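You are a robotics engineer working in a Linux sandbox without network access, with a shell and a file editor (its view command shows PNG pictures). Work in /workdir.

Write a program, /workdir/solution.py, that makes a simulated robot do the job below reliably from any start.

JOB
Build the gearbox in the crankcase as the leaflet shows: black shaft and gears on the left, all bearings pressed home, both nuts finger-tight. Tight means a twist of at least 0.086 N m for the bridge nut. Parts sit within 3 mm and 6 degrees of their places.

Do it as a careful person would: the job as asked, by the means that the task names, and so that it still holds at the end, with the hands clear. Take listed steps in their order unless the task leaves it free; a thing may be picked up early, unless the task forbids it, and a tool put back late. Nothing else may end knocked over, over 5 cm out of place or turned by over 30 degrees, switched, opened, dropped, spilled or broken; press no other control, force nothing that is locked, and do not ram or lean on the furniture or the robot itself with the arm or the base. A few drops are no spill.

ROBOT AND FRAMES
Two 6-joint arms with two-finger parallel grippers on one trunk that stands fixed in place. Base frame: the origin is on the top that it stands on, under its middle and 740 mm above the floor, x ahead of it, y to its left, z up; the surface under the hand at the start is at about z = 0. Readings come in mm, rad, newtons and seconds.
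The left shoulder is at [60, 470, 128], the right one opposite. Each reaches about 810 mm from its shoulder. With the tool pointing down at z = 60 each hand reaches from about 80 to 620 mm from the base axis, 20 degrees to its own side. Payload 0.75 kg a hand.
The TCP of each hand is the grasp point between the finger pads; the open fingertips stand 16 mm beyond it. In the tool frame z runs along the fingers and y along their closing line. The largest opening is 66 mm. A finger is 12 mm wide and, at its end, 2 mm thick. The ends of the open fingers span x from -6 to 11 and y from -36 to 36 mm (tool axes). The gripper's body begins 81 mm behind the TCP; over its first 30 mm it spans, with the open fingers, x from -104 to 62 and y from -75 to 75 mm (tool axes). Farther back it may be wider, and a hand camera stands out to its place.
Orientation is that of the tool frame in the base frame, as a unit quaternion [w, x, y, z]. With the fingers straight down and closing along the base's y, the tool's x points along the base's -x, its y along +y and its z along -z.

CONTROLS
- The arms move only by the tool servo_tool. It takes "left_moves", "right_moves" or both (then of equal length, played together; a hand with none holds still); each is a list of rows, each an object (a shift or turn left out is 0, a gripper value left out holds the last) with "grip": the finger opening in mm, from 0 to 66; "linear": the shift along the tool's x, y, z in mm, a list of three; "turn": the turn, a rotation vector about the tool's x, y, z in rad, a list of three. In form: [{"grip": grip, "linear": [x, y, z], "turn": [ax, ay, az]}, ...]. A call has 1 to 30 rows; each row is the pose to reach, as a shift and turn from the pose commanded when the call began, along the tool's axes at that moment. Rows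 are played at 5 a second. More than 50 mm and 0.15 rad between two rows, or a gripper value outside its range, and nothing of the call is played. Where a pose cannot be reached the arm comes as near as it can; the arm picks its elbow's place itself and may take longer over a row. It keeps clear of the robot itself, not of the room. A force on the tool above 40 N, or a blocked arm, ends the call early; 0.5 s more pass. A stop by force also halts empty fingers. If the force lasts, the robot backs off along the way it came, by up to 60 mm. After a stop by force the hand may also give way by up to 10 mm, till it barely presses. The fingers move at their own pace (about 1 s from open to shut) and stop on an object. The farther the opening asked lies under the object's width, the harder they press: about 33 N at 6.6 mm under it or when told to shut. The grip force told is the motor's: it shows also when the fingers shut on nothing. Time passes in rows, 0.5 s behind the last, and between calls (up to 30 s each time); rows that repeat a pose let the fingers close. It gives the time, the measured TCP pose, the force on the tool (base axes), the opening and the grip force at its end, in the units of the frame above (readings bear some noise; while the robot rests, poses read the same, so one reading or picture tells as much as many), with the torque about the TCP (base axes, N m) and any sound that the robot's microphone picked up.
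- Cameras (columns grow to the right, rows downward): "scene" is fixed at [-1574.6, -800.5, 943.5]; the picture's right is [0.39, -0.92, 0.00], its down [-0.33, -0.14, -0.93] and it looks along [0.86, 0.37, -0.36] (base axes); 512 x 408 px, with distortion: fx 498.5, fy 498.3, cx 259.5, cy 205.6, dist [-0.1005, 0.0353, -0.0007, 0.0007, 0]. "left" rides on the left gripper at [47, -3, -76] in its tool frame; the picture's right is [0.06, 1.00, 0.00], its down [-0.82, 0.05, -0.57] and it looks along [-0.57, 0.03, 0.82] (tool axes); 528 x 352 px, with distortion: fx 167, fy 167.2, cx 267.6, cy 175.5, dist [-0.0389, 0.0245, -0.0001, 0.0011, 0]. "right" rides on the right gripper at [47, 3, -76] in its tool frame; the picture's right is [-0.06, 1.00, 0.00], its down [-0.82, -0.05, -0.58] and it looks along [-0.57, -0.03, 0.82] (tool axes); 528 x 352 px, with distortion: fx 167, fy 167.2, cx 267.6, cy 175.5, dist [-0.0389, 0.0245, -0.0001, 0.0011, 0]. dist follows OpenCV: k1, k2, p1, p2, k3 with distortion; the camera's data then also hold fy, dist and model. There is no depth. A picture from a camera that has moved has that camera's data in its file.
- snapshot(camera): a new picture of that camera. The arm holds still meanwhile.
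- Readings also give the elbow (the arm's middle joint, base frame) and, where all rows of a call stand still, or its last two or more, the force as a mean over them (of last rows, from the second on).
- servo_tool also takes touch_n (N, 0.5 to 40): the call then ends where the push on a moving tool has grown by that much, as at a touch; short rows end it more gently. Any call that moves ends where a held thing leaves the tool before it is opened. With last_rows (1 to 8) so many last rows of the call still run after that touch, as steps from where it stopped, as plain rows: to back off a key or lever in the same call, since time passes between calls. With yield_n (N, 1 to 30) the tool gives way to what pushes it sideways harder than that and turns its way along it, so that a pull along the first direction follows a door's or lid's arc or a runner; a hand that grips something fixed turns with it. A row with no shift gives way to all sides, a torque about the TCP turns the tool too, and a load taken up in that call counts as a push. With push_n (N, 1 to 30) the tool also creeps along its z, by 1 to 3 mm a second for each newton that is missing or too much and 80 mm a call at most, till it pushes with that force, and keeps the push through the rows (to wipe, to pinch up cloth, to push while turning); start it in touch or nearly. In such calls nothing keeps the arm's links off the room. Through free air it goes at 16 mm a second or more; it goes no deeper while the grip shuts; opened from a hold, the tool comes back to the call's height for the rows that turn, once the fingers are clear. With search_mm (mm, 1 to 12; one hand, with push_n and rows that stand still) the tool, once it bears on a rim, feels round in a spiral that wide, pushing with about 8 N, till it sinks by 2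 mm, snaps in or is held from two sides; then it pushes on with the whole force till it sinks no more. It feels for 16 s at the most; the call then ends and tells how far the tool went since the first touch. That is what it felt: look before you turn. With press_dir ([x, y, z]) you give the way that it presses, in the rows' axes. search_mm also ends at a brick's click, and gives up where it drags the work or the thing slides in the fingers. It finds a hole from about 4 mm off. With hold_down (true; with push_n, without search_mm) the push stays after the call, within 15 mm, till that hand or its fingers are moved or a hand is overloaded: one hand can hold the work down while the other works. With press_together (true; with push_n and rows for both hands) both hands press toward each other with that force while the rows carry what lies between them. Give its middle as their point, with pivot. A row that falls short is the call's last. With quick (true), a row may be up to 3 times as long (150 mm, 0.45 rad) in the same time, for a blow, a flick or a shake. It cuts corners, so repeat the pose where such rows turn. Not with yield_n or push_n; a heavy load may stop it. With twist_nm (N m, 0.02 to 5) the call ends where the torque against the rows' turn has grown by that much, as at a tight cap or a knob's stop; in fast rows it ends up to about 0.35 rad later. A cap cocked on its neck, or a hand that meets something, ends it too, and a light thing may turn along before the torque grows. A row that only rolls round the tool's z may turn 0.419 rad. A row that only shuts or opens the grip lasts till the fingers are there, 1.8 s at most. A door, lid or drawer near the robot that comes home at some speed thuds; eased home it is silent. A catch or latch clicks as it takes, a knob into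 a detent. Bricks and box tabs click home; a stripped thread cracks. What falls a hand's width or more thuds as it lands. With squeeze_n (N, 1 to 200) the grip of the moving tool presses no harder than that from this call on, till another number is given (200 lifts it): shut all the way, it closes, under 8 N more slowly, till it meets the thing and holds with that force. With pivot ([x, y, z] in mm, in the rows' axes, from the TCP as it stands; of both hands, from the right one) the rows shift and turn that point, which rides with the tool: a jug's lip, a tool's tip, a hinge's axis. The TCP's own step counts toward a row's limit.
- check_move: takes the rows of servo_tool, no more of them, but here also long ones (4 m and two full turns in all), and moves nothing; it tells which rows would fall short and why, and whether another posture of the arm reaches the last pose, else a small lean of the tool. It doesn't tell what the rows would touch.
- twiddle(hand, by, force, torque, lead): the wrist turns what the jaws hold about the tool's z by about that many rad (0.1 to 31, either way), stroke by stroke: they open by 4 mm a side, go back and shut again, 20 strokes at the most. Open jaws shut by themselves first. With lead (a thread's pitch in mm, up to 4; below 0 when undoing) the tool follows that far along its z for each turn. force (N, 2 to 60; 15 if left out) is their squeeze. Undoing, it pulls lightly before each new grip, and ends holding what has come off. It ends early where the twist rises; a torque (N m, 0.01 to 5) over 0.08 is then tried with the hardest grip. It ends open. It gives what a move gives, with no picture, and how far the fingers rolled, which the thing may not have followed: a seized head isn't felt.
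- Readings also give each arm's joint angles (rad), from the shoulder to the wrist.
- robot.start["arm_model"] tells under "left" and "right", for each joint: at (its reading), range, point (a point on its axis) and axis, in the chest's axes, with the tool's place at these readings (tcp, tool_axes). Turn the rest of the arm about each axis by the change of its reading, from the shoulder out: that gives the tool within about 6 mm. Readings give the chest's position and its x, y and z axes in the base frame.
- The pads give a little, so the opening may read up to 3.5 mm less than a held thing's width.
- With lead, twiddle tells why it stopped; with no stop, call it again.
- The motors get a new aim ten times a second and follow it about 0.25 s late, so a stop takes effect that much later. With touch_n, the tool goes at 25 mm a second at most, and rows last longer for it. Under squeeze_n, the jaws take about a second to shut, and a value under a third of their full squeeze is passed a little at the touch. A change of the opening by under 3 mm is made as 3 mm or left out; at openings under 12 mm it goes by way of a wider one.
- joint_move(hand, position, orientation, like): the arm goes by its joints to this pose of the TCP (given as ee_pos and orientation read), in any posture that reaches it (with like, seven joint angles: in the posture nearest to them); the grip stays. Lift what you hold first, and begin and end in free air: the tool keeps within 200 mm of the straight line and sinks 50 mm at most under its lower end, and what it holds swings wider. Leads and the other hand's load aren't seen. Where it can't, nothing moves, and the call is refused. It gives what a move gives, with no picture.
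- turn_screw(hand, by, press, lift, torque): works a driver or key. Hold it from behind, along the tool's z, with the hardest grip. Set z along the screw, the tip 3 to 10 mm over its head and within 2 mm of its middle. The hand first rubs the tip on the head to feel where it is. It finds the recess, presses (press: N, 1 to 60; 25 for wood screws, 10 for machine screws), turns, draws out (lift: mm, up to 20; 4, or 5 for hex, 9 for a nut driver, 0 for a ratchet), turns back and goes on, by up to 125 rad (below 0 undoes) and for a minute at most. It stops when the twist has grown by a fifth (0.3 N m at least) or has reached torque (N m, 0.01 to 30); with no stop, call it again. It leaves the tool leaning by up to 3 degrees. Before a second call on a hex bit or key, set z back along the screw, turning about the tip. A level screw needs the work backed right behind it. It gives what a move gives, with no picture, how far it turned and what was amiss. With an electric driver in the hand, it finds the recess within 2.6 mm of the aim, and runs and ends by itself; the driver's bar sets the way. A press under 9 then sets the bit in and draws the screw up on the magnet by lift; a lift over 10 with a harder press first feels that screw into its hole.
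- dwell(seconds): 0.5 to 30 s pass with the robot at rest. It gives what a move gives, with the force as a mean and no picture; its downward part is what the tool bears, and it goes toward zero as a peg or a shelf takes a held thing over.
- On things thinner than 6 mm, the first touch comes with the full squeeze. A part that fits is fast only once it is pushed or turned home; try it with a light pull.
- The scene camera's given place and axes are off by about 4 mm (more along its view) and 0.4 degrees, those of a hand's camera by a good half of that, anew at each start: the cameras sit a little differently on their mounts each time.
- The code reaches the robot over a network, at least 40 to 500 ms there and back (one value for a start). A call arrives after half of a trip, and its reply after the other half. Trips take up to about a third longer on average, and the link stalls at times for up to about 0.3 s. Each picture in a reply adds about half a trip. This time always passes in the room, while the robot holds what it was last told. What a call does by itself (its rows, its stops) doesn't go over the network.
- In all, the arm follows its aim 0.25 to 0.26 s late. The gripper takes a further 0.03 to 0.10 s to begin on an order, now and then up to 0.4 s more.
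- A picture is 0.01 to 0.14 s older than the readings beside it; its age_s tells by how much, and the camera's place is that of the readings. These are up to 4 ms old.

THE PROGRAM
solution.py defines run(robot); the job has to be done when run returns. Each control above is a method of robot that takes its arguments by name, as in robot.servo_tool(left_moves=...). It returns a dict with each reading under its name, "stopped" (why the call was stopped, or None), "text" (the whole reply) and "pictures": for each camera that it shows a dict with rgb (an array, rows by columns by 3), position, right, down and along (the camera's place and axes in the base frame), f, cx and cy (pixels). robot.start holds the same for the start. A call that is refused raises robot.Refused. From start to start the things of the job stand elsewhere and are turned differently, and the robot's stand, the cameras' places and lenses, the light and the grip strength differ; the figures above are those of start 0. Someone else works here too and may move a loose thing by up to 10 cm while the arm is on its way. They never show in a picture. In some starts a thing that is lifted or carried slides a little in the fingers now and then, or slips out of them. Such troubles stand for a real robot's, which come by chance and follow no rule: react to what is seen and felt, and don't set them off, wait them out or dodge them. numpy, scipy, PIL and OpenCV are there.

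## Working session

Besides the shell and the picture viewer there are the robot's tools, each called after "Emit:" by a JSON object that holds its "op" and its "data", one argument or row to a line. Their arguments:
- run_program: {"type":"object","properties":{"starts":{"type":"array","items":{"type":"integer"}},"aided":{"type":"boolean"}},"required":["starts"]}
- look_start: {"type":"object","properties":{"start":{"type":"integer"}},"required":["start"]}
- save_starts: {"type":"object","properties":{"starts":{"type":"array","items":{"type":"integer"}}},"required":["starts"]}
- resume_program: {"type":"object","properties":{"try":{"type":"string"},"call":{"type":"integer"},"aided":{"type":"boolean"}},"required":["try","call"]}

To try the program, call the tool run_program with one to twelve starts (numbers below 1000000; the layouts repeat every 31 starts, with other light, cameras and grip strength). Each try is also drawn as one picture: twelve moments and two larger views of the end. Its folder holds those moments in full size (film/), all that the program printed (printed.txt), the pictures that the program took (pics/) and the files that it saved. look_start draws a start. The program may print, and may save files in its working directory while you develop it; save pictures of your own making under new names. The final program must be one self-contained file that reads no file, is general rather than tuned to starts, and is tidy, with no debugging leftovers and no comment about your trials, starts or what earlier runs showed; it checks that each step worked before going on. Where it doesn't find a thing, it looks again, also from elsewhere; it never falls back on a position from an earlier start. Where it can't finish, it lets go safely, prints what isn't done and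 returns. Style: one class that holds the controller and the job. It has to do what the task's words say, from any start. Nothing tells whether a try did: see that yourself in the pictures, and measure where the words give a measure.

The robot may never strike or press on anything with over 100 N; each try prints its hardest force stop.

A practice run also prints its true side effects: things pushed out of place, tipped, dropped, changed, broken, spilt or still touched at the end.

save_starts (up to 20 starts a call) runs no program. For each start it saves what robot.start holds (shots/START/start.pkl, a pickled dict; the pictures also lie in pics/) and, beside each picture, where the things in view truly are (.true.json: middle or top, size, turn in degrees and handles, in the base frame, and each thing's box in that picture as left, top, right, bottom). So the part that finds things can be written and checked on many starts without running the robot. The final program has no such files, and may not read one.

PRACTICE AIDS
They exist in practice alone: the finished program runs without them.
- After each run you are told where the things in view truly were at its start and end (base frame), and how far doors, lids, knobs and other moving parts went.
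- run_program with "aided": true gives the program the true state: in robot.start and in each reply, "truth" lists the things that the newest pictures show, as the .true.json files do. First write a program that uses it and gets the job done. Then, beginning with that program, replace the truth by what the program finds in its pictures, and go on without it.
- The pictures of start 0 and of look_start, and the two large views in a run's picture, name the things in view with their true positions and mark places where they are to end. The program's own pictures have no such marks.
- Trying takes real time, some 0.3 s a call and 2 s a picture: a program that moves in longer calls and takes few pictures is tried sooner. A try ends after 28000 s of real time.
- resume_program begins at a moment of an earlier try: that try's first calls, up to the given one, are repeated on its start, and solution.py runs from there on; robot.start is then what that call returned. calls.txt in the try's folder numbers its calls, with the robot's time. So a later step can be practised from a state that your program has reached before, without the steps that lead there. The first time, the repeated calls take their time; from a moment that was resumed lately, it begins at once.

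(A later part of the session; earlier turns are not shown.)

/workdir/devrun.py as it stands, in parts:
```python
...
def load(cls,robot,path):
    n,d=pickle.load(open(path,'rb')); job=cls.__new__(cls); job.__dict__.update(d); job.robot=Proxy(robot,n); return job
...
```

View /workdir/v/a.png

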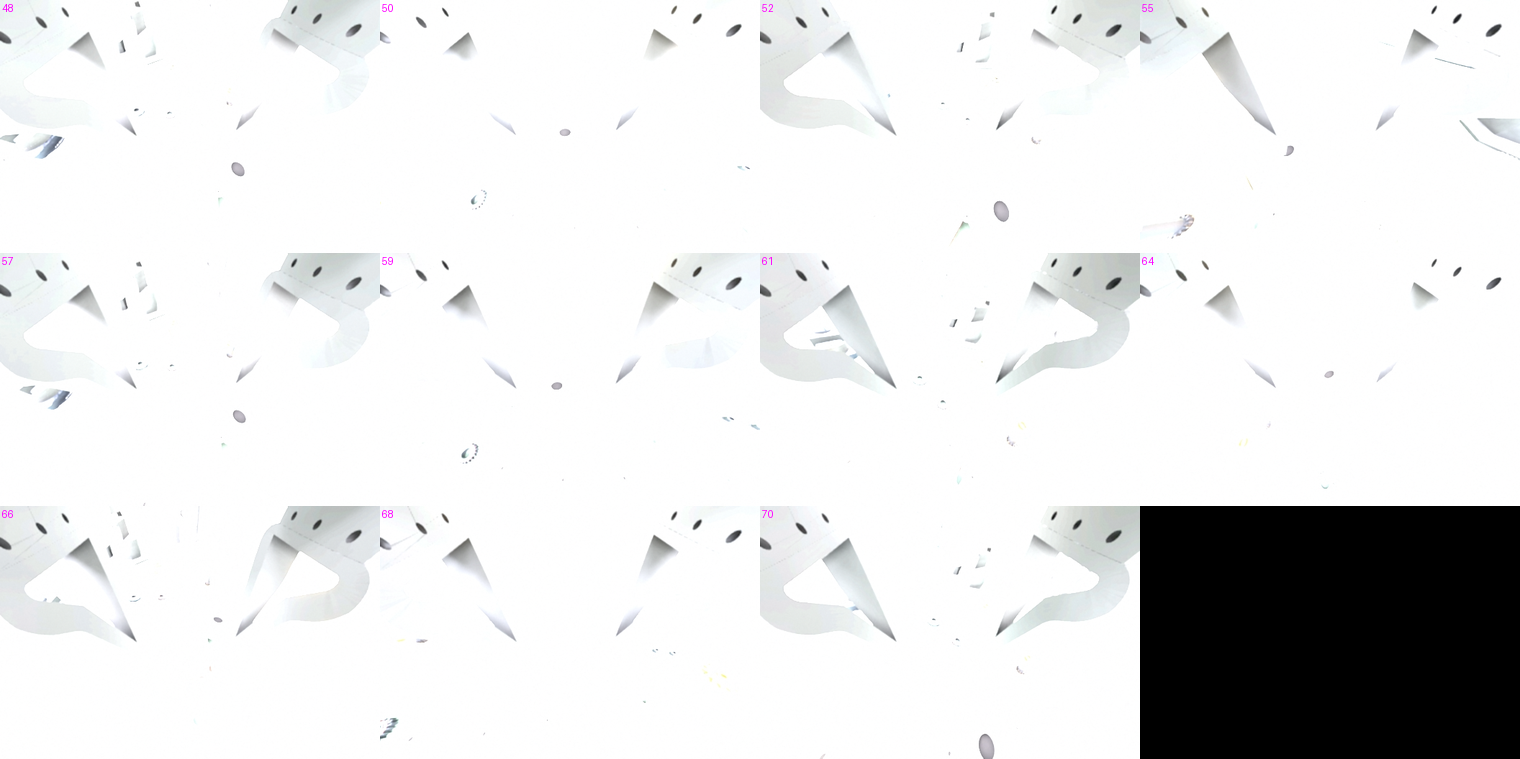

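```bash
cd /workdir; ls runs/051_start42/ runs/051_start42/pics | head -30; python3 - <<'E'
import glob,pickle,numpy as np
for f in sorted(glob.glob('runs/051_start42/views/*.pkl')):
    d=pickle.load(open(f,'rb')); print(d['n'],d['side'][0],int(d['rgb'].mean()),end=' | ')
print()
for r in sorted(glob.glob('runs/04[5-9]_*')+glob.glob('runs/05*')):
    M={'left':[],'right':[]}
    for f in sorted(glob.glob(r+'/views/*.pkl'))[:42:3]:
        d=pickle.load(open(f,'rb')); M[d['side']].append(int(np.median(d['rgb'])))
    print(r[5:],*[(min(m),max(m)) for m in M.values() if m],end='; ')
E
```

```text
runs/051_start42/:
calls.txt
film
film.png
log.txt
pics
printed.txt
solution.py
state_0186.pkl
texts.txt
views

runs/051_start42/pics:
000_left.json
000_left.png
000_right.json
000_right.png
000_scene.json
000_scene.png
005_left.json
005_left.png
007_left.json
007_left.png
010_left.json
010_left.png
013_left.json
013_left.png
015_left.json
015_left.png
018_left.json
4 l 126 | 6 l 112 | 8 l 117 | 10 l 131 | 12 l 129 | 14 l 111 | 17 l 111 | 20 l 110 | 22 l 103 | 24 l 123 | 26 l 121 | 28 l 117 | 30 l 106 | 32 l 121 | 34 l 115 | 36 l 104 | 39 l 113 | 41 l 120 | 43 l 112 | 45 l 127 | 48 r 250 | 50 r 253 | 52 r 249 | 55 r 251 | 57 r 249 | 59 r 252 | 61 r 246 | 64 r 253 | 66 r 247 | 68 r 252 | 70 r 247 | 73 r 252 | 75 r 252 | 77 r 252 | 79 r 246 | 82 r 252 | 84 r 252 | 86 r 252 | 89 r 250 | 92 r 251 | 95 l 118 | 97 l 113 | 99 l 116 | 101 l 121 | 103 l 127 | 105 l 119 | 108 l 110 | 111 l 112 | 113 l 101 | 115 l 114 | 117 l 122 | 119 l 115 | 121 l 101 | 123 l 113 | 125 l 114 | 127 l 101 | 130 l 105 | 132 l 113 | 134 l 103 | 136 l 126 | 139 r 251 | 141 r 252 | 143 r 244 | 146 r 252 | 148 r 251 | 150 r 253 | 152 r 248 | 155 r 252 | 157 r 246 | 159 r 252 | 161 r 248 | 164 r 252 | 166 r 251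 | 168 r 251 | 170 r 246 | 173 r 252 | 175 r 252 | 177 r 253 | 180 r 249 | 183 r 251 | 
045_start0 (73, 86) (67, 97); 045_start10 (82, 112) (70, 113); 045_start14 (105, 129) (103, 127); 045_start2 (86, 113) (86, 118); 045_start3 (95, 131) (119, 163); 045_start4 (67, 98) (70, 96); 045_start5 (80, 110) (82, 111); 045_start7 (63, 96) (57, 79); 046_start14 (110, 129); 047_start1 (85, 112) (89, 118); 047_start11 (81, 97) (75, 109); 047_start12 (104, 128) (85, 121); 047_start13 (75, 107) (70, 94); 047_start15 (75, 115) (86, 123); 047_start16 (107, 129) (118, 143); 047_start17 (84, 105) (78, 113); 047_start18 (101, 117) (92, 126); 047_start19 (92, 129) (96, 131); 047_start6 (74, 109) (79, 110); 047_start8 (100, 131) (105, 144); 047_start9 (98, 128) (83, 114); 048_start0 (74, 87) (67, 88); 048_start11 (81, 101) (89, 123); 048_start12 (104, 128) (95, 125); 048_start13 (74, 107) (74, 109); 048_start15 (75, 115) (94, 120); 048_start16 (109, 132) (124, 155); 048_start17 (84, 104) (88, 110); 048_start19 (92, 129) (109, 135); 048_start2 (88, 116) (97, 119); 048_start4 (67, 100) (78, 103); 048_start7 (66, 99) (64, 88); 048_start9 (98, 128) (106, 115); 049_start1 (86, 113) (102, 116); 049_start12 (105, 128) (94, 125); 049_start13 (74, 107) (74, 109); 049_start14 (106, 130) (92, 126); 049_start15 (75, 115) (94, 121); 049_start18 (99, 118) (101, 126); 049_start2 (87, 116) (89, 120); 049_start3 (96, 129) (111, 161); 049_start4 (67, 100) (78, 103); 049_start6 (76, 110) (87, 101); 049_start8 (101, 131) (107, 141); 049_start9 (97, 128) (107, 115); 050_start31 (90, 114) (99, 111); 050_start33 (72, 111) (61, 85); 050_start34 (86, 115) (83, 119); 050_start35 (65, 91) (70, 92); 050_start36 (68, 101) (95, 108); 050_start38 (82, 104) (72, 102); 050_start41 (107, 128) (94, 141); 050_start43 (83, 109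) (79, 98); 050_start45 (89, 115) (63, 100); 050_start46 (63, 97) (77, 99); 050_start47 (76, 100) (85, 103); 050_start50 (56, 102) (107, 129); 051_start32 (75, 121) (124, 145); 051_start33 (71, 111) (60, 81); 051_start36 (69, 101) (92, 108); 051_start37 (89, 123) (99, 123); 051_start39 (85, 107) (88, 119); 051_start40 (82, 102) (97, 114); 051_start42 (114, 140) (255, 255); 051_start44 (72, 103) (73, 104); 051_start45 (89, 114) (65, 91); 051_start48 (68, 100) (78, 95); 051_start49 (94, 129) (101, 124); 051_start50 (56, 103) (107, 128); 
```

Emit:
{"op": "look_start", "data": {
  "start": 42
}}

```text
t: 0.0
left_ee_pos: [300.7, 469.6, 311.9]
left_orientation: [-0.005, 0.0, 1.0, 0.001]
left_wrist_force: [-0.3, 0.0, -0.1]
left_torque: [-0.01, -0.01, 0.0]
left_gripper_width: 66.1
left_grasp_force: 0.1
left_joint angles: [0.002, -0.347, 0.0, 1.644, -0.002, 1.857, 0.002]
left_elbow: [14.0, 470.1, 429.9]
right_ee_pos: [358.0, -460.1, 316.7]
right_orientation: [-0.006, 0.0, 1.0, -0.001]
right_wrist_force: [-0.7, 0.5, -0.1]
right_torque: [-0.01, 0.01, -0.01]
right_gripper_width: 66.1
right_grasp_force: 0.0
right_joint angles: [0.033, -0.155, 0.0, 1.445, -0.002, 1.864, 0.033]
right_elbow: [73.0, -470.0, 434.0]
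chest position: [0.1, 0.2, 128.1]
chest axes: [[1.0, 0.0, 0.0], [0.0, 1.0, 0.0], [0.0, 0.0, 1.0]]
pictures: runs/052_start42/pics/000_scene.png, runs/052_start42/pics/000_right.png, runs/052_start42/pics/000_left.png
```

```bash
cd /workdir; ls; wc -l src/*
```

```text
__pycache__
an1.py
an10.py
an11.py
an12.py
an13.py
an14.py
an15.py
an16.py
an2.py
an20.py
an21.py
an3.py
an4.py
an5.py
an6.py
an7.py
an8.py
an9.py
ba0.py
ba1.py
ba2.py
ba3.py
build.py
dev.py
dev0.py
devrun.py
drop.py
dry.py
e1.py
e2.py
ed.py
ex.py
exp_bearing.py
gearbox.py
geo.py
inj.py
lg.sh
lint.py
lst.py
mont.py
off.py
pics
rd.py
runs
shots
slips.py
solution.py
src
src_v1
src_v2
src_v3
src_v4
src_v5
src_v6
st.py
st2.py
start0
t.py
t1.py
t2.py
t3.py
t_a.py
t_b.py
t_b2.py
t_board.py
t_c.py
t_case.py
t_case2.py
t_d.py
t_det.py
t_g.py
t_good.py
t_h.py
t_hand.py
t_insp.py
t_prof.py
t_s.py
tx.py
v
vw.py
    92 src/10_head.py
   163 src/20_geometry.py
    99 src/22_parts.py
   170 src/25_solids.py
   531 src/30_vision.py
   124 src/40_motion.py
    79 src/45_routes.py
   111 src/50_survey.py
   180 src/52_finding.py
   110 src/55_planning.py
   159 src/60_handling.py
   151 src/65_fitting.py
    62 src/70_job.py
  2031 total
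```

View /workdir/runs/052_start42/pics/000_right.png

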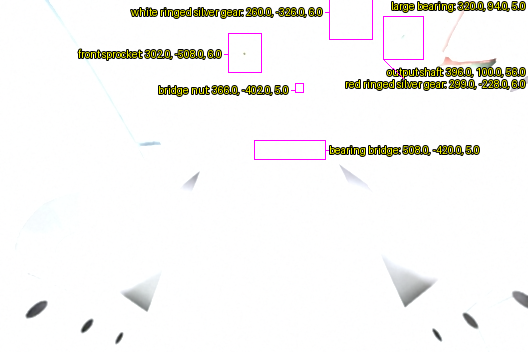

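View /workdir/runs/051_start42/pics/000_right.png

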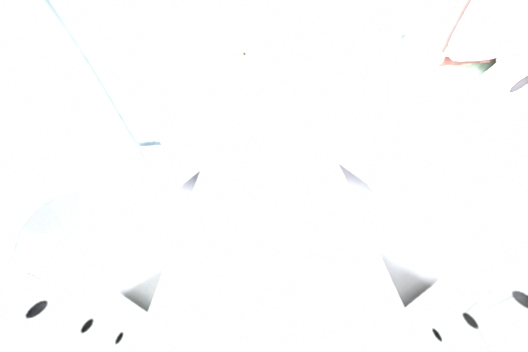

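Emit:
{"op": "save_starts", "data": {
  "starts": [62,63,64,65,66,67,68,69,70,71,72,73,74,75,76,77,78,79,80,81]
}}

```text
shots/62: start.pkl, pics/000_scene.true.json, pics/000_right.true.json, pics/000_left.true.json
shots/63: start.pkl, pics/000_scene.true.json, pics/000_right.true.json, pics/000_left.true.json
shots/64: start.pkl, pics/000_scene.true.json, pics/000_right.true.json, pics/000_left.true.json
shots/65: start.pkl, pics/000_scene.true.json, pics/000_right.true.json, pics/000_left.true.json
shots/66: start.pkl, pics/000_scene.true.json, pics/000_right.true.json, pics/000_left.true.json
shots/67: start.pkl, pics/000_scene.true.json, pics/000_right.true.json, pics/000_left.true.json
shots/68: start.pkl, pics/000_scene.true.json, pics/000_right.true.json, pics/000_left.true.json
shots/69: start.pkl, pics/000_scene.true.json, pics/000_right.true.json, pics/000_left.true.json
shots/70: start.pkl, pics/000_scene.true.json, pics/000_right.true.json, pics/000_left.true.json
shots/71: start.pkl, pics/000_scene.true.json, pics/000_right.true.json, pics/000_left.true.json
shots/72: start.pkl, pics/000_scene.true.json, pics/000_right.true.json, pics/000_left.true.json
shots/73: start.pkl, pics/000_scene.true.json, pics/000_right.true.json, pics/000_left.true.json
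shots/74: start.pkl, pics/000_scene.true.json, pics/000_right.true.json, pics/000_left.true.json
shots/75: start.pkl, pics/000_scene.true.json, pics/000_right.true.json, pics/000_left.true.json
shots/76: start.pkl, pics/000_scene.true.json, pics/000_right.true.json, pics/000_left.true.json
shots/77: start.pkl, pics/000_scene.true.json, pics/000_right.true.json, pics/000_left.true.json
shots/78: start.pkl, pics/000_scene.true.json, pics/000_right.true.json, pics/000_left.true.json
shots/79: start.pkl, pics/000_scene.true.json, pics/000_right.true.json, pics/000_left.true.json
shots/80: start.pkl, pics/000_scene.true.json, pics/000_right.true.json, pics/000_left.true.json
shots/81: start.pkl, pics/000_scene.true.json, pics/000_right.true.json, pics/000_left.true.json
```

View /workdir/runs/052_start42/pics/000_left.png

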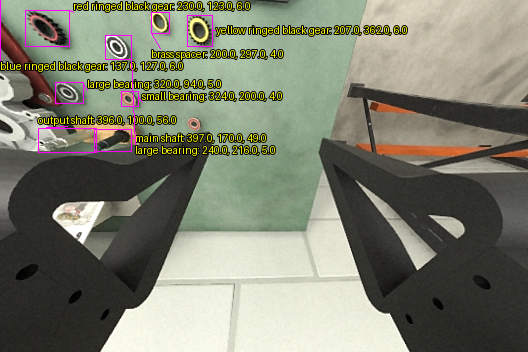

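Emit:
{"op": "save_starts", "data": {
  "starts": [93,94,95,96,97,98,99,100,101,102,103,104,105,106,107,108,109,110,111,112]
}}

```text
shots/93: start.pkl, pics/000_scene.true.json, pics/000_right.true.json, pics/000_left.true.json
shots/94: start.pkl, pics/000_scene.true.json, pics/000_right.true.json, pics/000_left.true.json
shots/95: start.pkl, pics/000_scene.true.json, pics/000_right.true.json, pics/000_left.true.json
shots/96: start.pkl, pics/000_scene.true.json, pics/000_right.true.json, pics/000_left.true.json
shots/97: start.pkl, pics/000_scene.true.json, pics/000_right.true.json, pics/000_left.true.json
shots/98: start.pkl, pics/000_scene.true.json, pics/000_right.true.json, pics/000_left.true.json
shots/99: start.pkl, pics/000_scene.true.json, pics/000_right.true.json, pics/000_left.true.json
shots/100: start.pkl, pics/000_scene.true.json, pics/000_right.true.json, pics/000_left.true.json
shots/101: start.pkl, pics/000_scene.true.json, pics/000_right.true.json, pics/000_left.true.json
shots/102: start.pkl, pics/000_scene.true.json, pics/000_right.true.json, pics/000_left.true.json
shots/103: start.pkl, pics/000_scene.true.json, pics/000_right.true.json, pics/000_left.true.json
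shots/104: start.pkl, pics/000_scene.true.json, pics/000_right.true.json, pics/000_left.true.json
shots/105: start.pkl, pics/000_scene.true.json, pics/000_right.true.json, pics/000_left.true.json
shots/106: start.pkl, pics/000_scene.true.json, pics/000_right.true.json, pics/000_left.true.json
shots/107: start.pkl, pics/000_scene.true.json, pics/000_right.true.json, pics/000_left.true.json
shots/108: start.pkl, pics/000_scene.true.json, pics/000_right.true.json, pics/000_left.true.json
shots/109: start.pkl, pics/000_scene.true.json, pics/000_right.true.json, pics/000_left.true.json
shots/110: start.pkl, pics/000_scene.true.json, pics/000_right.true.json, pics/000_left.true.json
shots/111: start.pkl, pics/000_scene.true.json, pics/000_right.true.json, pics/000_left.true.json
shots/112: start.pkl, pics/000_scene.true.json, pics/000_right.true.json, pics/000_left.true.json
```

Emit:
{"op": "save_starts", "data": {
  "starts": [124,125,126,127,128,129,130,131,132,133,134,135,136,137,138,139,140,141,142,143]
}}

```text
shots/124: start.pkl, pics/000_scene.true.json, pics/000_right.true.json, pics/000_left.true.json
shots/125: start.pkl, pics/000_scene.true.json, pics/000_right.true.json, pics/000_left.true.json
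shots/126: start.pkl, pics/000_scene.true.json, pics/000_right.true.json, pics/000_left.true.json
shots/127: start.pkl, pics/000_scene.true.json, pics/000_right.true.json, pics/000_left.true.json
shots/128: start.pkl, pics/000_scene.true.json, pics/000_right.true.json, pics/000_left.true.json
shots/129: start.pkl, pics/000_scene.true.json, pics/000_right.true.json, pics/000_left.true.json
shots/130: start.pkl, pics/000_scene.true.json, pics/000_right.true.json, pics/000_left.true.json
shots/131: start.pkl, pics/000_scene.true.json, pics/000_right.true.json, pics/000_left.true.json
shots/132: start.pkl, pics/000_scene.true.json, pics/000_right.true.json, pics/000_left.true.json
shots/133: start.pkl, pics/000_scene.true.json, pics/000_right.true.json, pics/000_left.true.json
shots/134: start.pkl, pics/000_scene.true.json, pics/000_right.true.json, pics/000_left.true.json
shots/135: start.pkl, pics/000_scene.true.json, pics/000_right.true.json, pics/000_left.true.json
shots/136: start.pkl, pics/000_scene.true.json, pics/000_right.true.json, pics/000_left.true.json
shots/137: start.pkl, pics/000_scene.true.json, pics/000_right.true.json, pics/000_left.true.json
shots/138: start.pkl, pics/000_scene.true.json, pics/000_right.true.json, pics/000_left.true.json
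shots/139: start.pkl, pics/000_scene.true.json, pics/000_right.true.json, pics/000_left.true.json
shots/140: start.pkl, pics/000_scene.true.json, pics/000_right.true.json, pics/000_left.true.json
shots/141: start.pkl, pics/000_scene.true.json, pics/000_right.true.json, pics/000_left.true.json
shots/142: start.pkl, pics/000_scene.true.json, pics/000_right.true.json, pics/000_left.true.json
shots/143: start.pkl, pics/000_scene.true.json, pics/000_right.true.json, pics/000_left.true.json
```

```bash
cd /workdir; cat > t_exp.py <<'E'
import glob,cv2,numpy as np,os
for d in sorted(glob.glob('shots/*'),key=lambda s:int(s.split('/')[1])):
    o=[]
    for c in('left','right','scene'):
        im=cv2.imread(f'{d}/pics/000_{c}.png')
        if im is None: o.append('--');continue
        g=im.mean(2)
        o.append('%3d/%2d%%'%(np.median(g),100*(g>245).mean()))
    print(d.split('/')[1],*o,end=' | ' if int(d.split('/')[1])%2==0 else '\n')
E
python3 t_exp.py
```

```text
0  89/ 0%  95/ 0% 111/ 0% | 1 120/ 0% 106/ 0% 139/ 0%
2 116/ 0% 134/ 2% 152/ 0% | 3 150/ 6% 164/14% 151/ 0%
4 105/ 0%  99/ 0% 126/ 0% | 5 110/ 0% 105/ 0% 120/ 0%
6 113/ 0% 106/ 0% 146/ 0% | 7 104/ 0%  79/ 0% 122/ 0%
8 121/ 0% 136/ 1% 138/ 0% | 9 129/ 0% 121/ 2% 108/ 0%
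10 109/ 0% 118/ 2% 126/ 0% | 11  93/ 0% 105/ 0% 113/ 0%
12 132/ 6% 126/ 0% 137/ 0% | 13 105/ 0% 100/ 0% 113/ 0%
14 116/ 0% 122/ 1% 159/ 0% | 15 110/ 0% 121/ 1% 152/ 0%
16 137/ 0% 145/ 1% 142/ 0% | 17 106/ 0% 118/ 0% 127/ 0%
18 119/ 0% 117/ 2% 154/ 0% | 19 117/ 0% 142/ 3% 162/ 0%
62  88/ 0%  97/ 0% 130/ 0% | 63 112/ 0% 115/ 0% 166/ 1%
64  98/ 0%  83/ 0% 122/ 0% | 65 104/ 0% 105/ 0% 134/ 0%
66 120/ 1%  87/ 0% 118/ 0% | 67  97/ 0% 110/ 1% 121/ 0%
68 101/ 0%  88/ 0% 110/ 0% | 69 110/ 0% 117/ 1% 117/ 0%
70  92/ 0% 105/ 0% 130/ 0% | 71  97/ 0% 109/ 0% 131/ 0%
72 127/ 4% 150/ 5% 154/ 0% | 73  92/ 0% 102/ 0% 128/ 0%
74  89/ 0%  95/ 0% 123/ 0% | 75 108/ 0% 110/ 0% 154/ 0%
76 113/ 0% 104/ 0% 156/ 0% | 77 107/ 0% 117/ 0% 137/ 0%
78  94/ 0%  93/ 0% 105/ 0% | 79 119/ 0%  97/ 0% 130/ 0%
80  96/ 0%  97/ 0% 112/ 0% | 81  99/ 0% 120/ 1% 137/ 0%
93 108/ 0% 129/ 1% 158/ 0%
94 113/ 0%  96/ 0% 153/ 0% | 95  94/ 0% 101/ 0% 133/ 0%
96 107/ 0% 109/ 1% 128/ 0% | 97 113/ 0% 111/ 0% 140/ 0%
98 117/ 0% 125/ 0% 120/ 0% | 99  82/ 0%  86/ 0% 127/ 0%
100  98/ 0% 106/ 0% 138/ 0% | 101  89/ 0% 101/ 0% 132/ 0%
102 108/ 0% 100/ 0% 119/ 0% | 103 108/ 0% 128/ 1% 173/ 0%
104 102/ 0% 109/ 0% 133/ 0% | 105 120/ 4% 148/ 7% 142/ 0%
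106 115/ 0% 128/ 1% 145/ 0% | 107 120/ 0% 103/ 0% 170/ 0%
108  92/ 0% 105/ 0% 152/ 0% | 109 103/ 0%  94/ 0% 118/ 0%
110 121/ 0% 110/ 0% 137/ 0% | 111 127/ 3% 109/ 0% 139/ 0%
112 109/ 0% 113/ 0% 115/ 0% | 124 108/ 0% 106/ 0% 130/ 0% | 125  96/ 0% 116/ 1% 113/ 0%
126  87/ 0%  85/ 0% 118/ 0% | 127  95/ 0%  94/ 0% 128/ 0%
128 113/ 0% 113/ 1% 147/ 0% | 129 116/ 0% 121/ 1% 135/ 0%
130 103/ 0%  92/ 0% 129/ 0% | 131  93/ 0% 116/ 1% 132/ 0%
132 128/ 4% 149/ 5% 155/ 0% | 133 107/ 0%  99/ 0% 125/ 0%
134 108/ 0% 108/ 0% 141/ 0% | 135 103/ 0% 106/ 0% 112/ 0%
136  89/ 0%  94/ 0% 130/ 0% | 137 125/ 4%  91/ 0% 109/ 0%
138 124/ 0% 118/ 0% 141/ 0% | 139  90/ 0%  90/ 0% 108/ 0%
140  91/ 0%  96/ 0% 133/ 0% | 141 108/ 0% 112/ 0% 139/ 0%
142 127/ 5% 103/ 0% 117/ 0% | 143 109/ 0%  97/ 0% 122/ 0%
```

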